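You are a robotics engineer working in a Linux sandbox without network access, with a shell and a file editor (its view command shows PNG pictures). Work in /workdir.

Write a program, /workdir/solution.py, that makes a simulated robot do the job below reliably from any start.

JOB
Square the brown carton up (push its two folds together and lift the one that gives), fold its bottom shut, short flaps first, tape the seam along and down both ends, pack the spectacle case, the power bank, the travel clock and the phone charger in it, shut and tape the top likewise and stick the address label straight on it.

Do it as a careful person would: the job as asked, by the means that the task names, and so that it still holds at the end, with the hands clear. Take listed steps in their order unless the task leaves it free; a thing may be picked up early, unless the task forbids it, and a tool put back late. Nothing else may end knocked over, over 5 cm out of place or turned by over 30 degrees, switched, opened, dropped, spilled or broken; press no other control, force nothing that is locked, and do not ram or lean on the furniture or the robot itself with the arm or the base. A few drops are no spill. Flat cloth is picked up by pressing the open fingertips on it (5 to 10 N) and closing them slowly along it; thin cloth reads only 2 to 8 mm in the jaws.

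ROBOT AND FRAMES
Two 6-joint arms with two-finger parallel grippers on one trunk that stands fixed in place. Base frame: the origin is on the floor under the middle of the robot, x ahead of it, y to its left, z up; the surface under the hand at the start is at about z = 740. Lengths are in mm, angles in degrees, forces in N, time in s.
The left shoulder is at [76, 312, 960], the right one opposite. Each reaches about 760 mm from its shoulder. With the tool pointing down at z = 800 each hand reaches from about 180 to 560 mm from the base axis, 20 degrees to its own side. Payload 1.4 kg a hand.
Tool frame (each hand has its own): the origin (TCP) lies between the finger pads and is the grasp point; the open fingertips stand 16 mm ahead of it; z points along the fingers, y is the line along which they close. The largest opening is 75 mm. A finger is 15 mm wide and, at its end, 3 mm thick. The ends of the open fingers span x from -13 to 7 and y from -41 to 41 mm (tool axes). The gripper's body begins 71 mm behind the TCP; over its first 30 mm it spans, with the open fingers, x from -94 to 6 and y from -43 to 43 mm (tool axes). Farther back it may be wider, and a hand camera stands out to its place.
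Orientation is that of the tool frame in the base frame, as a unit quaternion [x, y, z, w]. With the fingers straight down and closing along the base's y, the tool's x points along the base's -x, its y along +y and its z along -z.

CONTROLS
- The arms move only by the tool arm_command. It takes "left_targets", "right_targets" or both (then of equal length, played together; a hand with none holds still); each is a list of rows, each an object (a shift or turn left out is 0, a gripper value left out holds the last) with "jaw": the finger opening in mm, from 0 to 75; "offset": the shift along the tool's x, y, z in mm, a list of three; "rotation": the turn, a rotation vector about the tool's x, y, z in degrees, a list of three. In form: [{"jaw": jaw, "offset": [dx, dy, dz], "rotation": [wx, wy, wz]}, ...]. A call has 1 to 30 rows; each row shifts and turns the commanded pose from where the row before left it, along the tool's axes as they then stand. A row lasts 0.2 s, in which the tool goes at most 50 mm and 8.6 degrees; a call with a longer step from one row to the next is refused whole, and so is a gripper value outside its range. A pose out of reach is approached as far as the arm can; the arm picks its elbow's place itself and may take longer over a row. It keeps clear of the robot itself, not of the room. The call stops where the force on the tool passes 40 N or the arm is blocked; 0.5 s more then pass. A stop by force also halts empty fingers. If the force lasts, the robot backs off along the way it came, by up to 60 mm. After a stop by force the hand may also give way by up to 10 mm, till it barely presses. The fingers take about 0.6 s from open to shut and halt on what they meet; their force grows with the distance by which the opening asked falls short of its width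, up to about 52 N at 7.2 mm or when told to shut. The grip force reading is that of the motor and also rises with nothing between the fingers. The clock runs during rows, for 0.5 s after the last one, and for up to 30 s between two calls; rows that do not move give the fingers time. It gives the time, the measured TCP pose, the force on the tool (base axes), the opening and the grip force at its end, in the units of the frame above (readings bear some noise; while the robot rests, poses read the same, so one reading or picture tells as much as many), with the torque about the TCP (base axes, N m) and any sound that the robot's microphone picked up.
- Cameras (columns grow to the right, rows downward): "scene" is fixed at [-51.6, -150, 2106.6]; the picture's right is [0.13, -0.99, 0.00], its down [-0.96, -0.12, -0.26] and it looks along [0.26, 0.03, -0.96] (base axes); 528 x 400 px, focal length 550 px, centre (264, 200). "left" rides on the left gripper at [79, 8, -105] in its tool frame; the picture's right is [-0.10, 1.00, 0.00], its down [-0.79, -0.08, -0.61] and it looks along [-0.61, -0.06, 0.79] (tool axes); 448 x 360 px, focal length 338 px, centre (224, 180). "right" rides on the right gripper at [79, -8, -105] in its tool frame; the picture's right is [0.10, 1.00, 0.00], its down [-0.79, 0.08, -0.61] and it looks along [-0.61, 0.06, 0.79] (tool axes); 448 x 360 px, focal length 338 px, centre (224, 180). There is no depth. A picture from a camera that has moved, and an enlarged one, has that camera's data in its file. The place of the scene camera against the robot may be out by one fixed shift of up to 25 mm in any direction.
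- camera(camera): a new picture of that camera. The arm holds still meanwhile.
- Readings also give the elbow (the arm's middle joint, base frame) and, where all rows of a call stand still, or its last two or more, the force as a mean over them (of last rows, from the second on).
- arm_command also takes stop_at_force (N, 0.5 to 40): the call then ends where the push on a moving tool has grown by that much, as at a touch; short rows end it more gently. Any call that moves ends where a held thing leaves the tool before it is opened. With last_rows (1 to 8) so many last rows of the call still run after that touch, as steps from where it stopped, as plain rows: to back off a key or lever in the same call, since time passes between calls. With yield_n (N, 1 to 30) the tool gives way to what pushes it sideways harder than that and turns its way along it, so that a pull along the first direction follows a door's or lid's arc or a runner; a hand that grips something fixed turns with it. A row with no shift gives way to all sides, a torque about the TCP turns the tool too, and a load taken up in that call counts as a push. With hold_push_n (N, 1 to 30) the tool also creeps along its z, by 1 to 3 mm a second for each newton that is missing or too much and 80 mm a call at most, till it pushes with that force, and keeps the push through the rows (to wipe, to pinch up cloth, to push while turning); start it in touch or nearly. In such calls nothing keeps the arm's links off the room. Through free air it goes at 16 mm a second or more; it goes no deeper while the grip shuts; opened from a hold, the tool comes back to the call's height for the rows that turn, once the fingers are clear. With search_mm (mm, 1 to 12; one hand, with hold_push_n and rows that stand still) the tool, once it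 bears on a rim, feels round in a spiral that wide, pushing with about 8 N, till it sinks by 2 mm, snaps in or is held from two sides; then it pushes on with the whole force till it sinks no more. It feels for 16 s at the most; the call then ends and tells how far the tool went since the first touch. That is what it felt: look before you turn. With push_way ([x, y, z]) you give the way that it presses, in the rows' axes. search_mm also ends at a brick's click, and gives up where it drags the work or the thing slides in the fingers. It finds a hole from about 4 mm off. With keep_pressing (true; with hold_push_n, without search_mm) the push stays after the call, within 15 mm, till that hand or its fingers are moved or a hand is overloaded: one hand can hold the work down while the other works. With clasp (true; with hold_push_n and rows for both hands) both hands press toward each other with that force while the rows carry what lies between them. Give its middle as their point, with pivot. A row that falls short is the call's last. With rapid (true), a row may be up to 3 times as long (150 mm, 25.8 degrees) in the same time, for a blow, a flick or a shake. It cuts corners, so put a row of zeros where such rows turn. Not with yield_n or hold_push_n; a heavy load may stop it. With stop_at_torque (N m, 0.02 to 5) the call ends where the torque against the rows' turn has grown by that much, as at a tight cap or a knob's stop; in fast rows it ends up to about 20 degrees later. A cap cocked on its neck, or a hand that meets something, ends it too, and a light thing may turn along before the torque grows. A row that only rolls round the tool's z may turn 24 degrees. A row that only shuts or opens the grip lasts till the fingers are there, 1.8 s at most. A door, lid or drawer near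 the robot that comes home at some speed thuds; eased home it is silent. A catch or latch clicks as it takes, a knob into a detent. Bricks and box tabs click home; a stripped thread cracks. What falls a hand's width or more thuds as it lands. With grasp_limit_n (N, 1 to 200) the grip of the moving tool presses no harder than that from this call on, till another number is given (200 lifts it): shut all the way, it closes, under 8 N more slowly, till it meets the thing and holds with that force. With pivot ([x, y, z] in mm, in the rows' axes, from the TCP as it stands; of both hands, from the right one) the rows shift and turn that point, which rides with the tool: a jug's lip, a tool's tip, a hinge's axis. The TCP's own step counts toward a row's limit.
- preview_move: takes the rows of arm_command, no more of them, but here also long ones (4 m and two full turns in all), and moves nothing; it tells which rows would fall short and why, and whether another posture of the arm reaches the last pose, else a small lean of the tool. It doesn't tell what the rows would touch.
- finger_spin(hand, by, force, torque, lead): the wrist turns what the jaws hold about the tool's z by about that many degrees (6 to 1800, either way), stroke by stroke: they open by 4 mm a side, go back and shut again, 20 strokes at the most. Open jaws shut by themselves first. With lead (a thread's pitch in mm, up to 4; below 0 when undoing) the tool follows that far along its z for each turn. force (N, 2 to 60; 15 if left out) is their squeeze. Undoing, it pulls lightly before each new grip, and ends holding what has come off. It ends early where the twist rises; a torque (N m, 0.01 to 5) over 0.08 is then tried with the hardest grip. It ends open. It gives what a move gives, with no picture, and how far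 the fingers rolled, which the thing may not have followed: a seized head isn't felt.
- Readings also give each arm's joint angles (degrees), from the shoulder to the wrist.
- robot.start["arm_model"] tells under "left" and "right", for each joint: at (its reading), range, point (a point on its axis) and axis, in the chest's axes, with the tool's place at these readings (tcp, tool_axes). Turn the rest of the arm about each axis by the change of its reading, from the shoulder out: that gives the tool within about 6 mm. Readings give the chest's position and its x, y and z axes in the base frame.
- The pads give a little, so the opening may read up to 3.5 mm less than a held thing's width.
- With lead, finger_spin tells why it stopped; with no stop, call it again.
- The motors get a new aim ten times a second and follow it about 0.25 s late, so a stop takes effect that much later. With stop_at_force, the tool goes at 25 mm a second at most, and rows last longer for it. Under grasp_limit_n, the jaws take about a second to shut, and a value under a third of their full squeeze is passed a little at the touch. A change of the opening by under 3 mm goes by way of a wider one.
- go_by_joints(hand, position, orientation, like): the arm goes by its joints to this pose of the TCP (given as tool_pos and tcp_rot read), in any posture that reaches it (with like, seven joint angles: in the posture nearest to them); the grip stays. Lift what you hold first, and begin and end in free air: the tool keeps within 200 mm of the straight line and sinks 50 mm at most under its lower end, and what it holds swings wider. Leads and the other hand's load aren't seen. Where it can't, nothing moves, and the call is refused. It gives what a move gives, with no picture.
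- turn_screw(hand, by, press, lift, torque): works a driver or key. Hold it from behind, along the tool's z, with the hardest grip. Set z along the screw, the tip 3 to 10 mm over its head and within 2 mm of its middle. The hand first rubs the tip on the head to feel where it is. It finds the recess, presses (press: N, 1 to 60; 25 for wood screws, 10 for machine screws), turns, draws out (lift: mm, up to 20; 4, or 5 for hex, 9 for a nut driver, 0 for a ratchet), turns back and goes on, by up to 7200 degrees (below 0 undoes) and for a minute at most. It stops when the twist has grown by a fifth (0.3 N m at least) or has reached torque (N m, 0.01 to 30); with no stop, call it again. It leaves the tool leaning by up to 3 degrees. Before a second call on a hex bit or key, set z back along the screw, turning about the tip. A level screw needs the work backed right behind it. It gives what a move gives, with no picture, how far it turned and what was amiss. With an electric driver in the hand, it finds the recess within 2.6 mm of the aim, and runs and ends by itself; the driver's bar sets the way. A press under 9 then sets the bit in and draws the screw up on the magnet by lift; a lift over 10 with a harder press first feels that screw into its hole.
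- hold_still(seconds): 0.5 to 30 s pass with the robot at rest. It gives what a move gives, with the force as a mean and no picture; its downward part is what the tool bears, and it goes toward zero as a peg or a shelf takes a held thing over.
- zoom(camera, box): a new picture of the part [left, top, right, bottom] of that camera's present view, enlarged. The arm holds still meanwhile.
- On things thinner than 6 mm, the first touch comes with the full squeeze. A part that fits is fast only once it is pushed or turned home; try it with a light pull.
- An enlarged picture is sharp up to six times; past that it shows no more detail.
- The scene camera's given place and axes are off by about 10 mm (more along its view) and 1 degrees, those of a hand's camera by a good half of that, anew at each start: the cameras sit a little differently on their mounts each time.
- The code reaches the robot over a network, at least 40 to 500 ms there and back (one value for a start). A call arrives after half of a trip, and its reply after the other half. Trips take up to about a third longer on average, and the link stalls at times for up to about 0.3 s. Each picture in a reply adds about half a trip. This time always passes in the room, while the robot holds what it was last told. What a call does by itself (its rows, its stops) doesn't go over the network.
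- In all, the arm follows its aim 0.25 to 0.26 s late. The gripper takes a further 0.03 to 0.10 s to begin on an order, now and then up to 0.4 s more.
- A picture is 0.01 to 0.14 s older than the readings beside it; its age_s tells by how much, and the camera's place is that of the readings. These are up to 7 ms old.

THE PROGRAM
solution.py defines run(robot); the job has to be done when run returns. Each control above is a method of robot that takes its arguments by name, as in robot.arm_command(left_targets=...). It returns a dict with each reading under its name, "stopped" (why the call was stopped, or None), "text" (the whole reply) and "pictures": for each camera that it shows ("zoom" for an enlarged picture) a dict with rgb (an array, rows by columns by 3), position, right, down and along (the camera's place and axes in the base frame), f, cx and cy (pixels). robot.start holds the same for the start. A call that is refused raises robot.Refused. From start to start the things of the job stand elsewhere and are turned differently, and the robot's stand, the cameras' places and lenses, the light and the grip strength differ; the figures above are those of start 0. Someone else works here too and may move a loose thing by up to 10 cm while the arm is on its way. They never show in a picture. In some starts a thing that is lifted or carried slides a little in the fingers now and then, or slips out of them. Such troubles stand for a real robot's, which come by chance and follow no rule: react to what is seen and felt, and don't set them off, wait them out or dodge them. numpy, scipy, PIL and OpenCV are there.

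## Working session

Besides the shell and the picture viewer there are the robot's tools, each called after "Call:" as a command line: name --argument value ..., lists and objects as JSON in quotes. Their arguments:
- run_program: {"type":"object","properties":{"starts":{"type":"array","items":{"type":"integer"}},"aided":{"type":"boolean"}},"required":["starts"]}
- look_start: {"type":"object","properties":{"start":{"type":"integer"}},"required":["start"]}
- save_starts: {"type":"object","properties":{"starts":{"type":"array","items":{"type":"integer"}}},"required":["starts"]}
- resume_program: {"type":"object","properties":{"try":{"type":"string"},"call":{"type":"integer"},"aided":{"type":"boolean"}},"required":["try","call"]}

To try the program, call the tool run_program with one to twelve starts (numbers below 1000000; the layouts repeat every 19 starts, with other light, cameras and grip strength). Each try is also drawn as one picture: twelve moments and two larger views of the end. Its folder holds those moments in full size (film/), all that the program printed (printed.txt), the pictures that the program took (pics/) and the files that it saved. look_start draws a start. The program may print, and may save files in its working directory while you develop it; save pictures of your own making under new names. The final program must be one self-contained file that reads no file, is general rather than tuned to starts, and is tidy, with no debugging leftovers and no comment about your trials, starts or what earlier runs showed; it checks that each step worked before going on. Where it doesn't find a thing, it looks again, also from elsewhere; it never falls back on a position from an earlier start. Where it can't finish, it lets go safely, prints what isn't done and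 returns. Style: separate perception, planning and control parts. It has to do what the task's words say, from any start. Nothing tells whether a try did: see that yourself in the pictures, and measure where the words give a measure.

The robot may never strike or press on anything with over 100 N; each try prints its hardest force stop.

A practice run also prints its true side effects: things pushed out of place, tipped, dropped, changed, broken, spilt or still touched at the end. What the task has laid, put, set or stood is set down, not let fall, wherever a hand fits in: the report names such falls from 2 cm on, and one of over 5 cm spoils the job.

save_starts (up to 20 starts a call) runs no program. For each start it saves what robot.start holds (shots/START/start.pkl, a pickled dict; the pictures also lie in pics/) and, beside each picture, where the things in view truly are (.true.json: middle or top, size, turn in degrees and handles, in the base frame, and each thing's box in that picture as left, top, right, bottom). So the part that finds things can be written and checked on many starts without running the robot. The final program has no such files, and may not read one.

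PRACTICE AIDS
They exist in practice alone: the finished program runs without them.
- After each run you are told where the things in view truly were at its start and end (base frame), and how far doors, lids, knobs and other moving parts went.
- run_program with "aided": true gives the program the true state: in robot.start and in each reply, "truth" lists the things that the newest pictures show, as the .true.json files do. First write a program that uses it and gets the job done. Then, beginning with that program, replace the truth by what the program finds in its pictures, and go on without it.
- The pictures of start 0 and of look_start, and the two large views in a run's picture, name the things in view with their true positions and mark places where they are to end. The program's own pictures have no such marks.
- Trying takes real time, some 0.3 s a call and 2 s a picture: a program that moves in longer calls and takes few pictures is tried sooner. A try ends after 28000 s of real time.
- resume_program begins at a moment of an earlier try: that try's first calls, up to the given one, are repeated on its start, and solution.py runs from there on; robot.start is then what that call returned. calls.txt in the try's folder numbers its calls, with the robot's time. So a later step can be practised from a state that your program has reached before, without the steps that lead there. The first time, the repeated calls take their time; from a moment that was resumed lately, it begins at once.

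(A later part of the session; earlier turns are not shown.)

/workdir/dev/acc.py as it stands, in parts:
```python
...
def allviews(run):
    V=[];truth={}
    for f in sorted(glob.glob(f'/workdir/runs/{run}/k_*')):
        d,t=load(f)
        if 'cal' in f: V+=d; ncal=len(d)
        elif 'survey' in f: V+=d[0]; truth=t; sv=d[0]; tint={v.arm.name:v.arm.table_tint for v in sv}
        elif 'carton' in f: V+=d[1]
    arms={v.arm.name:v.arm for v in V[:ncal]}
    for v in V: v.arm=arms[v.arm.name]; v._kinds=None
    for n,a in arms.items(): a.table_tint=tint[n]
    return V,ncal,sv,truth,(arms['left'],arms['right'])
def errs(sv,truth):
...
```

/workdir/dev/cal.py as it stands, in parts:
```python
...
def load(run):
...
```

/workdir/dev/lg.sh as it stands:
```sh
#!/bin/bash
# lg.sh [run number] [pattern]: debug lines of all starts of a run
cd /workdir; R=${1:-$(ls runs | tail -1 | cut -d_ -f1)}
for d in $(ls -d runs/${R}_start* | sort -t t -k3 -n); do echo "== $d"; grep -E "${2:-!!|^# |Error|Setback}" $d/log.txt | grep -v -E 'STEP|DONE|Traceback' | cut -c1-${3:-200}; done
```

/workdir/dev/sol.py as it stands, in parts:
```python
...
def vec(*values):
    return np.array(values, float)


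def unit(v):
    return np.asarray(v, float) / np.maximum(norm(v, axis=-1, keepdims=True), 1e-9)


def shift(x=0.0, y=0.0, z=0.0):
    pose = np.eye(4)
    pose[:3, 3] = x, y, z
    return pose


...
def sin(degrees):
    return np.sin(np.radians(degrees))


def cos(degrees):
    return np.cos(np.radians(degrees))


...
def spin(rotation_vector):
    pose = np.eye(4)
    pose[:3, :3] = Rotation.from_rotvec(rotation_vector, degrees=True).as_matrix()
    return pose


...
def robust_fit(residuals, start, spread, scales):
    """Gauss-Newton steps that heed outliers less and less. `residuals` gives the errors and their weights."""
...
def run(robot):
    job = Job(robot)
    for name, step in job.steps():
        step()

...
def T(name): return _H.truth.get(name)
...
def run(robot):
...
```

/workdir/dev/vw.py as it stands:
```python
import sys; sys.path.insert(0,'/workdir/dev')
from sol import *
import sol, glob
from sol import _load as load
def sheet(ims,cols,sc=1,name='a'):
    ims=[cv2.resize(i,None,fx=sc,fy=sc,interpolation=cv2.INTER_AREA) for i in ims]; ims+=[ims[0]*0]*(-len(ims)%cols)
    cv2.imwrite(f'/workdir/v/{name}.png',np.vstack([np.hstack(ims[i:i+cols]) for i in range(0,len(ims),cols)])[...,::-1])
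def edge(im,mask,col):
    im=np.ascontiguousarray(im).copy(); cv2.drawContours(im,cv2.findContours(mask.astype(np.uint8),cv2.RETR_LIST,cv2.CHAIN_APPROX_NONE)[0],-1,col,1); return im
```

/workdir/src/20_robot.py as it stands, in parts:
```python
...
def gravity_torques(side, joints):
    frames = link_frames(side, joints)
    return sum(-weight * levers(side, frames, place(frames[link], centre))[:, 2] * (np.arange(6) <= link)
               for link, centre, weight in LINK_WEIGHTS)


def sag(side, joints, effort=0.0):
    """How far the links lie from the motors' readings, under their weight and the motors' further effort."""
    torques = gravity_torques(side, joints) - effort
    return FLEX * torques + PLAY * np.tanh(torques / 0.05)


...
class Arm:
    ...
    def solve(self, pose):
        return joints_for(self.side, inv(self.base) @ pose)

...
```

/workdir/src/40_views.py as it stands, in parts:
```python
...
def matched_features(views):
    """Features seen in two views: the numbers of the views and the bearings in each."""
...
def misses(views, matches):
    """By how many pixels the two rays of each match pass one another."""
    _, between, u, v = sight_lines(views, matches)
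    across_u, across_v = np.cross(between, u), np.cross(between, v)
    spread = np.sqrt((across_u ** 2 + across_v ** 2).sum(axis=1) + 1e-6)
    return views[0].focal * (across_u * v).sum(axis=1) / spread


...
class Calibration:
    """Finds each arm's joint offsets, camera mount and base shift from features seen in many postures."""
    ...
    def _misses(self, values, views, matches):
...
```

Call:
run_program --starts '[0,9,12,5]' --aided true

```text
start 0: the program ran to its end; ended at 104 s after 59 calls; force stops 0; side effects: none; picture: runs/056_start0/film.png
truly, at the start (base frame, mm): spectacle case middle [346.0, 208.0, 757.0], turned -148.0 degrees; brown carton inside top [226.0, -117.0, 818.0], turned -85.0 degrees; power bank middle [306.0, 68.0, 751.0], turned -61.0 degrees; travel clock middle [428.0, 79.0, 753.0], turned 6.0 degrees; phone charger middle [523.0, 230.0, 754.0], turned -112.0 degrees; address label middle [530.0, 94.0, 815.0], turned -96.0 degrees; brown carton left wall middle [267.0, -78.0, 748.0], turned to 2.0 degrees (shut 90.0, open 0.0); brown carton back wall middle [283.0, -262.0, 751.0], turned to 178.0 degrees (shut 90.0, open 0.0); brown carton front top flap middle [359.0, -105.0, 742.0], turned to 0.0 degrees (shut 90.0, open 0.0); brown carton left top flap middle [352.0, -70.0, 748.0], turned to 0.0 degrees (shut 90.0, open 0.0); brown carton back top flap middle [372.0, -254.0, 751.0], turned to 0.0 degrees (shut 90.0, open 0.0); brown carton left bottom flap middle [183.0, -85.0, 748.0], turned to 0.0 degrees (shut 90.0, open 0.0); brown carton front bottom flap middle [182.0, -120.0, 742.0], turned to 0.0 degrees (shut 90.0, open 0.0); brown carton back bottom flap middle [195.0, -270.0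, 751.0], turned to 0.0 degrees (shut 90.0, open 0.0); carton leaflet middle [569.0, -210.0, 883.0], turned -90.0 degrees; label feeder middle [556.0, 91.0, 777.0], turned -96.0 degrees
truly, at the end (base frame, mm): brown carton middle [270.0, -113.0, 742.0], turned -85.0 degrees; spectacle case middle [346.0, 208.0, 757.0], turned -148.0 degrees; brown carton inside top [226.0, -117.0, 818.0], turned -85.0 degrees; power bank middle [306.0, 68.0, 751.0], turned -61.0 degrees; travel clock middle [428.0, 79.0, 753.0], turned 6.0 degrees; phone charger middle [523.0, 230.0, 754.0], turned -112.0 degrees; address label middle [530.0, 94.0, 815.0], turned -96.0 degrees; red tape gun middle [407.0, -537.0, 769.0], turned 13.0 degrees; brown carton right wall middle [286.0, -297.0, 744.0], turned to 2.0 degrees (shut 90.0, open 0.0); brown carton right bottom flap middle [202.0, -304.0, 744.0], turned to -0.0 degrees (shut 90.0, open 0.0); brown carton back wall middle [283.0, -262.0, 751.0], turned to 178.0 degrees (shut 90.0, open 0.0); brown carton right top flap middle [371.0, -290.0, 744.0], turned to -0.0 degrees (shut 90.0, open 0.0); brown carton back bottom flap middle [195.0, -270.0, 751.0], turned to 0.0 degrees (shut 90.0, open 0.0); brown carton back top flap middle [372.0, -254.0, 751.0], turned to 0.0 degrees (shut 90.0, open 0.0); brown carton left top flap middle [352.0, -70.0, 748.0], turned to 0.0 degrees (shut 90.0, open 0.0); brown carton left wall middle [267.0, -78.0, 748.0], turned to 2.0 degrees (shut 90.0, open 0.0)
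truly, parts that move: brown carton left wall turns from 90 (shut) to 0 (open) degrees: 2 at the start, 2 to 2 on the way, 2 at the end; brown carton back wall turns from 90 (shut) to 0 (open) degrees: 178 at the start, 178 to 178 on the way, 178 at the end; brown carton front top flap turns from 90 (shut) to 0 (open) degrees: 0 at the start, 0 to 0 on the way, 0 at the end; brown carton left top flap turns from 90 (shut) to 0 (open) degrees: 0 at the start, 0 to 0 on the way, 0 at the end; brown carton back top flap turns from 90 (shut) to 0 (open) degrees: 0 at the start, 0 to 0 on the way, 0 at the end; brown carton left bottom flap turns from 90 (shut) to 0 (open) degrees: 0 at the start, 0 to 0 on the way, 0 at the end; brown carton front bottom flap turns from 90 (shut) to 0 (open) degrees: 0 at the start, 0 to 0 on the way, 0 at the end; brown carton back bottom flap turns from 90 (shut) to 0 (open) degrees: 0 at the start, 0 to 0 on the way, 0 at the end
1@43 2@59 real 80 cpu 6

start 9: the program ran to its end; ended at 102 s after 60 calls; force stops 0; side effects: none; picture: runs/056_start9/film.png
truly, at the start (base frame, mm): spectacle case middle [219.0, 194.0, 757.0], turned 149.0 degrees; brown carton inside top [295.0, -145.0, 818.0], turned -90.0 degrees; power bank middle [363.0, 45.0, 751.0], turned 102.0 degrees; travel clock middle [380.0, 220.0, 753.0], turned 115.0 degrees; phone charger middle [497.0, 243.0, 754.0], turned 21.0 degrees; address label middle [510.0, 120.0, 815.0], turned -90.0 degrees; brown carton left bottom flap middle [255.0, -110.0, 748.0], turned to 0.0 degrees (shut 90.0, open 0.0); brown carton left wall middle [340.0, -110.0, 748.0], turned to 2.0 degrees (shut 90.0, open 0.0); brown carton front bottom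 flap middle [251.0, -145.0, 742.0], turned to 0.0 degrees (shut 90.0, open 0.0); brown carton left top flap middle [425.0, -110.0, 748.0], turned to 0.0 degrees (shut 90.0, open 0.0); brown carton back wall middle [340.0, -295.0, 751.0], turned to 178.0 degrees (shut 90.0, open 0.0); brown carton back bottom flap middle [251.0, -295.0, 751.0], turned to 0.0 degrees (shut 90.0, open 0.0); brown carton front top flap middle [429.0, -145.0, 742.0], turned to 0.0 degrees (shut 90.0, open 0.0); brown carton back top flap middle [429.0, -295.0, 751.0], turned to 0.0 degrees (shut 90.0, open 0.0); carton leaflet middle [569.0, -210.0, 883.0], turned -90.0 degrees; label feeder middle [536.0, 120.0, 777.0], turned -90.0 degrees
truly, at the end (base frame, mm): brown carton middle [340.0, -145.0, 742.0], turned -90.0 degrees; spectacle case middle [219.0, 194.0, 757.0], turned 149.0 degrees; brown carton inside top [295.0, -145.0, 818.0], turned -90.0 degrees; power bank middle [363.0, 45.0, 751.0], turned 102.0 degrees; travel clock middle [380.0, 220.0, 753.0], turned 115.0 degrees; phone charger middle [497.0, 243.0, 754.0], turned 21.0 degrees; address label middle [510.0, 120.0, 815.0], turned -90.0 degrees; brown carton back bottom flap middle [251.0, -295.0, 751.0], turned to 0.0 degrees (shut 90.0, open 0.0); brown carton back wall middle [340.0, -295.0, 751.0], turned to 178.0 degrees (shut 90.0, open 0.0); red tape gun middle [378.0, -543.0, 769.0], turned 5.0 degrees; brown carton left bottom flap middle [255.0, -110.0, 748.0], turned to 0.0 degrees (shut 90.0, open 0.0); brown carton back top flap middle [429.0, -295.0, 751.0], turned to 0.0 degrees (shut 90.0, open 0.0); brown carton left wall middle [340.0, -110.0, 748.0], turned to 2.0 degrees (shut 90.0, open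 0.0); brown carton front bottom flap middle [251.0, -145.0, 742.0], turned to 0.0 degrees (shut 90.0, open 0.0); brown carton left top flap middle [425.0, -110.0, 748.0], turned to 0.0 degrees (shut 90.0, open 0.0); label feeder middle [536.0, 120.0, 777.0], turned -90.0 degrees
truly, parts that move: brown carton left bottom flap turns from 90 (shut) to 0 (open) degrees: 0 at the start, 0 to 0 on the way, 0 at the end; brown carton left wall turns from 90 (shut) to 0 (open) degrees: 2 at the start, 2 to 2 on the way, 2 at the end; brown carton front bottom flap turns from 90 (shut) to 0 (open) degrees: 0 at the start, 0 to 0 on the way, 0 at the end; brown carton left top flap turns from 90 (shut) to 0 (open) degrees: 0 at the start, 0 to 0 on the way, 0 at the end; brown carton back wall turns from 90 (shut) to 0 (open) degrees: 178 at the start, 178 to 178 on the way, 178 at the end; brown carton back bottom flap turns from 90 (shut) to 0 (open) degrees: 0 at the start, 0 to 0 on the way, 0 at the end; brown carton front top flap turns from 90 (shut) to 0 (open) degrees: 0 at the start, 0 to 0 on the way, 0 at the end; brown carton back top flap turns from 90 (shut) to 0 (open) degrees: 0 at the start, 0 to 0 on the way, 0 at the end
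1@44 2@60 real 79 cpu 6

start 12: the program ran to its end; ended at 93 s after 58 calls; force stops 0; side effects: none; picture: runs/056_start12/film.png
truly, at the start (base frame, mm): brown carton middle [490.0, -195.0, 742.0], turned -90.0 degrees; spectacle case middle [369.0, 173.0, 757.0], turned 14.0 degrees; brown carton inside top [445.0, -195.0, 818.0], turned -90.0 degrees; power bank middle [445.0, 24.0, 751.0], turned 100.0 degrees; travel clock middle [546.0, 218.0, 753.0], turned -15.0 degrees; phone charger middle [571.0, 114.0, 754.0], turned 31.0 degrees; address label middle [660.0, 70.0, 815.0], turned -90.0 degrees; brown carton left bottom flap middle [405.0, -160.0, 748.0], turned to 0.0 degrees (shut 90.0, open 0.0); brown carton front bottom flap middle [401.0, -195.0, 742.0], turned to 0.0 degrees (shut 90.0, open 0.0); brown carton left wall middle [490.0, -160.0, 748.0], turned to 2.0 degrees (shut 90.0, open 0.0); brown carton back bottom flap middle [401.0, -345.0, 751.0], turned to 0.0 degrees (shut 90.0, open 0.0); brown carton back wall middle [490.0, -345.0, 751.0], turned to 178.0 degrees (shut 90.0, open 0.0); brown carton left top flap middle [575.0, -160.0, 748.0], turned to 0.0 degrees (shut 90.0, open 0.0); brown carton front top flap middle [579.0, -195.0, 742.0], turned to 0.0 degrees (shut 90.0, open 0.0); brown carton back top flap middle [579.0, -345.0, 751.0], turned to 0.0 degrees (shut 90.0, open 0.0); carton leaflet middle [718.0, -260.0, 883.0], turned -90.0 degrees
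truly, at the end (base frame, mm): brown carton middle [490.0, -195.0, 742.0], turned -90.0 degrees; spectacle case middle [369.0, 173.0, 757.0], turned 14.0 degrees; brown carton inside top [445.0, -195.0, 818.0], turned -90.0 degrees; power bank middle [445.0, 24.0, 751.0], turned 100.0 degrees; travel clock middle [546.0, 218.0, 753.0], turned -15.0 degrees; phone charger middle [571.0, 114.0, 754.0], turned 31.0 degrees; address label middle [660.0, 70.0, 815.0], turned -90.0 degrees; brown carton back bottom flap middle [401.0, -345.0, 751.0], turned to 0.0 degrees (shut 90.0, open 0.0); brown carton back wall middle [490.0, -345.0, 751.0], turned to 178.0 degrees (shut 90.0, open 0.0); red tape gun middle [528.0, -593.0, 769.0], turned 5.0 degrees; brown carton left bottom flap middle [405.0, -160.0, 748.0], turned to 0.0 degrees (shut 90.0, open 0.0); brown carton front bottom flap middle [401.0, -195.0, 742.0], turned to 0.0 degrees (shut 90.0, open 0.0); brown carton back top flap middle [579.0, -345.0, 751.0], turned to 0.0 degrees (shut 90.0, open 0.0); brown carton left wall middle [490.0, -160.0, 748.0], turned to 2.0 degrees (shut 90.0, open 0.0)
truly, parts that move: brown carton left bottom flap turns from 90 (shut) to 0 (open) degrees: 0 at the start, 0 to 0 on the way, 0 at the end; brown carton front bottom flap turns from 90 (shut) to 0 (open) degrees: 0 at the start, 0 to 0 on the way, 0 at the end; brown carton left wall turns from 90 (shut) to 0 (open) degrees: 2 at the start, 2 to 2 on the way, 2 at the end; brown carton back bottom flap turns from 90 (shut) to 0 (open) degrees: 0 at the start, 0 to 0 on the way, 0 at the end; brown carton back wall turns from 90 (shut) to 0 (open) degrees: 178 at the start, 178 to 178 on the way, 178 at the end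; brown carton left top flap turns from 90 (shut) to 0 (open) degrees: 0 at the start, 0 to 0 on the way, 0 at the end; brown carton front top flap turns from 90 (shut) to 0 (open) degrees: 0 at the start, 0 to 0 on the way, 0 at the end; brown carton back top flap turns from 90 (shut) to 0 (open) degrees: 0 at the start, 0 to 0 on the way, 0 at the end
1@42 2@58 real 72 cpu 6

start 5: the program ran to its end; ended at 103 s after 60 calls; force stops 0; side effects: none; picture: runs/056_start5/film.png
truly, at the start (base frame, mm): spectacle case middle [461.0, 238.0, 757.0], turned -118.0 degrees; brown carton inside top [375.0, -224.0, 818.0], turned -105.0 degrees; power bank middle [452.0, 32.0, 751.0], turned -114.0 degrees; travel clock middle [332.0, 158.0, 753.0], turned 22.0 degrees; phone charger middle [466.0, 133.0, 754.0], turned -9.0 degrees; address label middle [606.0, 150.0, 815.0], turned -81.0 degrees; brown carton left bottom flap middle [345.0, -180.0, 748.0], turned to 0.0 degrees (shut 90.0, open 0.0); brown carton front bottom flap middle [332.0, -212.0, 742.0], turned to 0.0 degrees (shut 90.0, open 0.0); brown carton left wall middle [427.0, -202.0, 748.0], turned to 2.0 degrees (shut 90.0, open 0.0); brown carton back bottom flap middle [292.0, -357.0, 751.0], turned to 0.0 degrees (shut 90.0, open 0.0); brown carton back wall middle [378.0, -381.0, 751.0], turned to 178.0 degrees (shut 90.0, open 0.0); brown carton right bottom flap middle [286.0, -392.0, 744.0], turned to -0.0 degrees (shut 90.0, open 0.0); brown carton left top flap middle [509.0, -225.0, 748.0], turned to 0.0 degrees (shut 90.0, open 0.0); brown carton front top flap middle [503.0, -260.0, 742.0], turned to 0.0 degrees (shut 90.0, open 0.0); brown carton right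 wall middle [368.0, -415.0, 744.0], turned to 2.0 degrees (shut 90.0, open 0.0); brown carton back top flap middle [463.0, -404.0, 751.0], turned to 0.0 degrees (shut 90.0, open 0.0)
truly, at the end (base frame, mm): brown carton middle [418.0, -236.0, 742.0], turned -105.0 degrees; spectacle case middle [461.0, 238.0, 757.0], turned -118.0 degrees; brown carton inside top [375.0, -224.0, 818.0], turned -105.0 degrees; power bank middle [452.0, 32.0, 751.0], turned -114.0 degrees; travel clock middle [332.0, 158.0, 753.0], turned 22.0 degrees; phone charger middle [466.0, 133.0, 754.0], turned -9.0 degrees; address label middle [606.0, 150.0, 815.0], turned -81.0 degrees; brown carton right bottom flap middle [286.0, -392.0, 744.0], turned to -0.0 degrees (shut 90.0, open 0.0); brown carton back bottom flap middle [292.0, -357.0, 751.0], turned to 0.0 degrees (shut 90.0, open 0.0); brown carton right wall middle [368.0, -415.0, 744.0], turned to 2.0 degrees (shut 90.0, open 0.0); brown carton back wall middle [378.0, -381.0, 751.0], turned to 178.0 degrees (shut 90.0, open 0.0); brown carton right top flap middle [450.0, -437.0, 744.0], turned to -0.0 degrees (shut 90.0, open 0.0); brown carton back top flap middle [463.0, -404.0, 751.0], turned to 0.0 degrees (shut 90.0, open 0.0); brown carton front bottom flap middle [332.0, -212.0, 742.0], turned to 0.0 degrees (shut 90.0, open 0.0); brown carton left bottom flap middle [345.0, -180.0, 748.0], turned to 0.0 degrees (shut 90.0, open 0.0); brown carton left wall middle [427.0, -202.0, 748.0], turned to 2.0 degrees (shut 90.0, open 0.0)
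truly, parts that move: brown carton left bottom flap turns from 90 (shut) to 0 (open) degrees: 0 at the start, 0 to 0 on the way, 0 at the end; brown carton front bottom flap turns from 90 (shut) to 0 (open) degrees: 0 at the start, 0 to 0 on the way, 0 at the end; brown carton left wall turns from 90 (shut) to 0 (open) degrees: 2 at the start, 2 to 2 on the way, 2 at the end; brown carton back bottom flap turns from 90 (shut) to 0 (open) degrees: 0 at the start, 0 to 0 on the way, 0 at the end; brown carton back wall turns from 90 (shut) to 0 (open) degrees: 178 at the start, 178 to 178 on the way, 178 at the end; brown carton right bottom flap turns from 90 (shut) to 0 (open) degrees: -0 at the start, -0 to -0 on the way, -0 at the end; brown carton left top flap turns from 90 (shut) to 0 (open) degrees: 0 at the start, 0 to 0 on the way, 0 at the end; brown carton front top flap turns from 90 (shut) to 0 (open) degrees: 0 at the start, 0 to 0 on the way, 0 at the end
1@43 2@60 real 80 cpu 7
```

```bash
cd /workdir && python3 - <<'EOF'
s=open('dev/acc.py').read()
a=s.index("    st=run.split"); b=s.index("    return V,ncal")
open('dev/acc.py','w').write(s[:a]+"    for n,a in arms.items(): a.table_tint=tint[n]\n"+s[b:])
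EOF
python3 dev/acc.py 056_start{0,9,12,5}; dev/lg.sh 056 'spot (lab|pho)|table'
```

```text
# 0 values [ 0.   1.3 -0.6  3.   1.4  2.1  0.4 -2.6 -1.2  0.4  0.  -0.2 -0.7  2.   2.3 -0.   1.6 -0.1 -2.3  1.  -0.8 -5.7 -1.4 -1.9  0.3  0.1  0.2  0.7 -2.  -2.3]
056_start0 22 4478 0.70 l n2 m[ 0.3 -3.3] sd[0.2 0.2] r n2 m[ 3.4 -2.7] sd[3.7 0. ] 3.5s
# 0 values [ -0.1   1.3  -0.5   3.1   1.5   2.   -0.1  -0.5 -10.5   0.3   0.   -0.2   0.2   1.2   2.1  -0.    1.9  -0.3  -2.3   1.   -0.9  -5.   -0.2  -2.5   0.4   0.    0.   -0.2  -1.2  -2.1]
056_start0 32 5818 0.72 l n3 m[ 1.  -2.4] sd[0.6 1.4] r n2 m[ 2.2 -1.5] sd[3.2 0.1] 5.7s
# 0 values [-0.1  1.  -0.2 -2.6  0.2  0.6  2.1 -1.4 12.1  0.   0.1 -0.1  0.5 -0.4  0.   0.   1.   0.   0.5 -1.7 -1.1  0.5 -2.9 -9.3 -0.1 -0.2 -0.3 -0.5  0.4 -0. ]
056_start9 22 3163 0.43 l n4 m[ 1.3 -2.2] sd[1.4 0.7] r n1 m[4.4 1.2] sd[0. 0.] 2.4s
# 0 values [ 0.1  1.   0.  -2.8  0.2  0.8  2.1 -2.3 14.  -0.   0.  -0.1  0.   0.3  0.3  0.1  1.   0.   0.6 -1.7 -1.1  0.8 -3.2 -9.9 -0.2 -0.2 -0.4 -0.  -0.3 -0.3]
056_start9 32 3372 0.46 l n4 m[ 1.4 -0.9] sd[1.1 0.6] r n1 m[5.  0.7] sd[0. 0.] 3.1s
# 0 values [-0.3  1.1 -0.7  0.1 -0.   2.  -3.  -0.1  2.1  0.3 -0.1 -0.1 -0.9  2.  -1.7 -0.4  1.6  0.1  2.5  1.5  0.2 -5.7  8.5 -2.3 -0.  -0.   0.2  0.9 -2.   1.7]
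056_start12 22 7890 0.42 l n4 m[-1.4  1.5] sd[1.7 1.2] r n1 m[-4.   8.5] sd[0. 0.] 3.3s
# 0 values [-0.2  1.1 -0.6  0.1  0.   2.2 -1.8 -0.2  1.9  0.3 -0.2 -0.3 -1.   2.3 -1.3 -0.3  1.6  0.1  2.5  1.5  0.2 -5.6  8.7 -2.1  0.  -0.   0.2  1.  -2.3  1.3]
056_start12 32 8787 0.42 l n4 m[-0.9  1.4] sd[1.2 1. ] r n1 m[-3.7  8.2] sd[0. 0.] 4.5s
# 0 values [ -0.1   1.5  -0.6   1.6  -0.9  -1.4   8.2   2.3 -13.    0.4  -0.3  -0.3   2.    3.3  -0.2   0.1   1.5  -0.1   2.2   0.3  -1.7  -0.    4.1 -11.4  -0.3   0.3  -0.   -2.   -3.3   0.2]
056_start5 22 6855 0.42 l n3 m[4.9 0.4] sd[2.7 2.4] r n1 m[0.7 3. ] sd[0. 0.] 3.4s
# 0 values [-0.1  1.4 -0.4  1.5 -0.9 -1.3  8.1  1.2 -9.7  0.4 -0.3 -0.3  1.6  3.2  0.2  0.1  1.4 -0.   2.2  0.3 -1.8  0.1  4.  -9.3 -0.3  0.3 -0.  -1.6 -3.2 -0.2]
056_start5 32 7298 0.43 l n3 m[4.2 0.2] sd[1.9 1.4] r n1 m[1.6 2.4] sd[0. 0.] 4.7s
== runs/056_start0
# 58 table [[ 170. -740.]] [[560. 370.]]
# 58 spot label feeder 0.7 562,89/-4 err 6.1,-2.1/2.3
# 58 spot phone charger 0.9 514,232/158 err -9.0,2.5/0.1
== runs/056_start5
# 59 table [[ 260. -820.]] [[650. 330.]]
# 59 spot label feeder 0.5 641,155/10 err 8.6,0.9/0.8
# 59 spot phone charger 0.8 466,125/81 err -0.5,-8.5/-0.5
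== runs/056_start9
# 59 table [[ 170. -660.]] [[560. 370.]]
# 59 spot label feeder 0.5 545,118/-0 err 9.2,-1.7/-0.4
# 59 spot phone charger 0.9 501,237/111 err 4.0,-6.2/0.0
== runs/056_start12
# 57 table [[ 310. -830.]] [[720. 330.]]
# 57 spot label feeder 0.7 692,71/1 err 6.1,1.5/1.4
# 57 spot phone charger 0.9 572,109/125 err 0.7,-5.3/4.3
```

```bash
cd /workdir && cat > dev/acc2.py <<'EOF'
import sys; sys.path.insert(0,'/workdir/dev')
from acc import *
np.set_printoptions(precision=2)
def prep(run):
    f=f'/tmp/m_{run}.pkl'
    V,ncal,sv,truth,arms=allviews(run)
    if not os.path.exists(f): pickle.dump(matched_features(V),open(f,'wb'))
    m=pickle.load(open(f,'rb')); last={}
    for v in V:
        q=v.joints_less_offsets; q=q-sag(v.arm.side,q-sag(v.arm.side,q)); v.q0=v.joints_less_offsets.copy(); v.tau=gravity_torques(v.arm.side,q)
        v.dir=np.sign(q-last.get(v.arm,q)); last[v.arm]=q
    return V,sv,truth,arms,m
G=dict(flex=(6,lambda v,x:x*v.tau*vec(0,.05,.05,.2,.2,.2)),play=(6,lambda v,x:.2*x*np.tanh(v.tau/.05)),dir=(6,lambda v,x:.2*x*v.dir),gain=(6,lambda v,x:x*.005*(v.q0-vec(0,20,100,30,90,0))),base=(2,None),focal=(1,None))
def fit(D,names):
    V,sv,truth,arms,m=D; C=Calibration(arms); n=sum(G[k][0] for k in names)
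    def res(x):
        E={a:x[30+i*n:][:n] for i,a in enumerate(arms)}; P={}
        for a,e in E.items():
            o=0; P[a]={}
            for k in names: P[a][k]=e[o:o+G[k][0]]; o+=G[k][0]
        for v in V: v.joints_less_offsets=v.q0+sum(G[k][1](v,p) for k,p in P[v.arm].items() if G[k][1])
        r=C._misses(x[:30],V,m)
        if 'base' in names:
            for v in V: B=shift(60,300*v.arm.side,893); v.pose=B@spin((*P[v.arm]['base']*.5,0))@inv(B)@v.pose
        mm=m
        if 'focal' in names:
            s=np.array([1+.01*P[v.arm]['focal'][0] for v in V]); Z=lambda a,i:unit(np.column_stack([a[:,:2],a[:,2]*s[i]])); mm=(m[0],m[1],Z(m[2],m[0]),Z(m[3],m[1]))
        return misses(V,mm),0.4
    sp=np.r_[np.tile(C.SPREAD,2),np.ones(2*n)]
    x=robust_fit(res,0*sp,sp,(25,10,4,2,1,.7,.7))
    print('  ',names,'%.2f'%np.median(np.abs(res(x)[0])),'J23',x[[1,2,16,17]],x[30:30+n],x[30+n:])
    return x
if __name__=='__main__':
  for run in sys.argv[1:]:
    D=prep(run); print(run)
    for names in (['flex'],['play'],['dir'],['gain'],['base'],['focal']): fit(D,names)
EOF
python3 dev/acc2.py 056_start{0,12,5}
```

```text
056_start0
   ['flex'] 0.39 J23 [ 0.43 -0.21  0.87 -0.93] [ 0.    0.52 -0.25  0.37 -3.46  0.  ] [ 0.    1.91  2.88  2.09 -2.16  0.  ]
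   ['play'] 0.51 J23 [ 0.3  -0.41  1.43 -0.1 ] [ 0.    0.98 -0.39 -0.38 -1.3   0.  ] [ 0.    0.73  0.17  2.08 -0.75  0.  ]
   ['dir'] 0.42 J23 [ 0.72 -1.    1.74 -0.99] [-0.12  0.26  1.03  0.18 -0.   -1.09] [-0.6  -0.61  0.69 -0.55  0.34 -0.13]
   ['gain'] 0.47 J23 [ 0.72 -0.35  0.58  0.72] [-0.5   0.11 -0.66 -0.07  0.88 -0.08] [ 0.84 -1.07 -2.24 -1.27  1.64 -0.35]
   ['base'] 0.71 J23 [ 1.28 -0.46  1.88 -0.24] [-0.72 -0.18] [0.64 0.18]
   ['focal'] 0.72 J23 [ 1.27 -0.5   1.89 -0.26] [0.49] [0.19]
056_start12
   ['flex'] 0.30 J23 [ 0.11 -0.04  1.2  -0.43] [ 0.    1.13 -0.17  0.08  0.34  0.  ] [ 0.    0.47  1.1   2.03 -0.73  0.  ]
   ['play'] 0.34 J23 [ 0.37 -0.23  1.32  0.13] [ 0.    0.86 -0.04 -0.43  0.05  0.  ] [0.   0.49 0.1  0.12 0.01 0.  ]
   ['dir'] 0.32 J23 [ 0.89 -0.76  0.71 -0.06] [-0.36  0.38  0.32  0.12 -0.51  0.36] [ 1.88 -0.39 -0.35 -0.73  2.37  0.21]
   ['gain'] 0.29 J23 [0.14 0.51 0.41 0.58] [ 0.22  0.88 -0.64 -0.38 -0.09 -0.17] [ 0.79 -1.18 -1.69 -1.16  1.19 -0.13]
   ['base'] 0.43 J23 [ 1.1  -0.63  1.58  0.09] [-0.14  0.37] [-0.11 -0.37]
   ['focal'] 0.43 J23 [ 1.11 -0.64  1.53  0.11] [0.6] [-0.74]
056_start5
   ['flex'] 0.36 J23 [ 0.57  0.05  0.04 -0.31] [ 0.    0.78 -0.41  0.83  0.37  0.  ] [ 0.    2.79  2.99  1.64 -0.86  0.  ]
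   ['play'] 0.36 J23 [0.77 0.05 1.06 0.02] [ 0.    0.64 -0.    0.6  -0.04  0.  ] [ 0.    0.69  0.24  1.36 -0.38  0.  ]
   ['dir'] 0.37 J23 [ 1.69 -0.63  1.49 -0.15] [-0.33 -0.21  0.32  0.28 -0.11  1.28] [ 0.06  0.1  -0.1  -0.44  0.29  1.5 ]
   ['gain'] 0.35 J23 [ 0.34  0.51  0.06 -0.  ] [ 0.71  0.49 -0.55 -0.69  0.11  0.12] [ 1.78  0.24  0.25 -0.42  1.46 -0.74]
   ['base'] 0.43 J23 [ 1.39 -0.37  1.47 -0.05] [-0.07  0.26] [-0.67 -0.26]
   ['focal'] 0.44 J23 [ 1.41 -0.4   1.46 -0.04] [-0.29] [-0.23]
```

```bash
cd /workdir && cat > dev/acc3.py <<'EOF'
from acc2 import *
Ds=[prep(r) for r in sys.argv[1:]]; Cs=[Calibration(D[3]) for D in Ds]
G['sin']=(6,lambda v,x:x*.3*sin(v.q0)); G['cos']=(6,lambda v,x:x*.3*cos(v.q0))
def joint(names,own=()):
    n=6*len(names); k=30+12*len(own)
    def res(i,x,s):
        V,_,_,arms,m=Ds[i]; m=tuple(a[::3] for a in m)
        for v in V: v.joints_less_offsets=v.q0+sum(G[g][1](v,s[6*j:][:6]) for j,g in enumerate(names))+sum(G[g][1](v,x[30+12*j+6*(v.arm.side<0):][:6]) for j,g in enumerate(own))
        return Cs[i]._misses(x[:30],V,m)
    X=np.zeros((len(Ds),k)); s=np.zeros(n); sp=np.r_[np.tile(np.r_[np.tile(Calibration.SPREAD,2),np.full(k-30,.6)],len(Ds)),np.ones(n)]
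    for sc in (25,8,2,1,.7,.7):
        H=np.diag(sp**-2); g=np.r_[X.ravel(),s]/sp**2; med=[]
        for i in range(len(Ds)):
            r=res(i,X[i],s); J=np.column_stack([res(i,X[i]+d[:k],s+d[k:])-r for d in 1e-3*np.eye(k+n)])/1e-3; w=.4/(1+(r/sc)**2/2)**2/max(sc/2,1)**2
            ix=np.r_[i*k:i*k+k,X.size:X.size+n]; H[np.ix_(ix,ix)]+=J.T*w@J; g[ix]+=J.T@(w*r); med.append(np.median(np.abs(r)))
        d=np.linalg.solve(H,g); X-=d[:X.size].reshape(X.shape); s-=d[X.size:]
    print(names,own,np.array(med),'J2',X[:,[1,16]].ravel()); print(s.reshape(-1,6))
joint(['flex','play','dir'])
joint(['flex','play','dir','gain'])
for o in ('flex','play','gain'): joint(['flex','play','dir'],[o])
EOF
cd dev; time python3 acc3.py 056_start{0,9,12,5}
```

```text
['flex', 'play', 'dir'] () [0.55 0.53 0.34 0.37] J2 [ 0.29  1.02 -0.06  0.35 -0.18  0.75  0.24  0.65]
[[ 0.    0.66  0.85  1.05 -0.25  0.  ]
 [ 0.    0.74 -0.19 -0.47 -0.14  0.  ]
 [ 0.06 -0.08  0.   -0.02 -0.11  0.03]]
['flex', 'play', 'dir', 'gain'] () [0.56 0.51 0.35 0.36] J2 [ 0.11  0.85 -0.2   0.19 -0.44  0.51  0.    0.44]
[[ 0.    0.43  1.04  0.3   0.16  0.  ]
 [ 0.    0.68  0.22 -0.62 -0.19  0.  ]
 [ 0.03 -0.05  0.    0.04 -0.11 -0.07]
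 [ 0.31 -0.05 -0.45 -0.49  0.3   0.01]]
['flex', 'play', 'dir'] ['flex'] [0.42 0.44 0.29 0.34] J2 [0.18 0.75 0.15 0.53 0.08 0.93 0.39 0.46]
[[ 0.    0.88  0.84  1.06 -0.32  0.  ]
 [ 0.    0.38 -0.41 -0.1  -0.02  0.  ]
 [ 0.07 -0.02  0.06 -0.11 -0.08  0.05]]
['flex', 'play', 'dir'] ['play'] [0.49 0.5  0.32 0.36] J2 [ 0.1   1.01  0.14  0.55 -0.13  0.96  0.3   0.69]
[[ 0.    0.6   0.87  1.04 -0.28  0.  ]
 [ 0.    0.65 -0.33 -0.23 -0.17  0.  ]
 [ 0.05 -0.08 -0.01 -0.05 -0.12  0.08]]
['flex', 'play', 'dir'] ['gain'] [0.43 0.44 0.28 0.35] J2 [0.27 0.61 0.16 0.35 0.04 0.61 0.1  0.21]
[[ 0.    0.7   0.51  1.13 -0.45  0.  ]
 [ 0.    0.53  0.11 -0.4  -0.08  0.  ]
 [ 0.02 -0.07  0.02 -0.12 -0.09 -0.16]]
real	0m23.298s
user	0m22.806s
sys	0m0.271s
```

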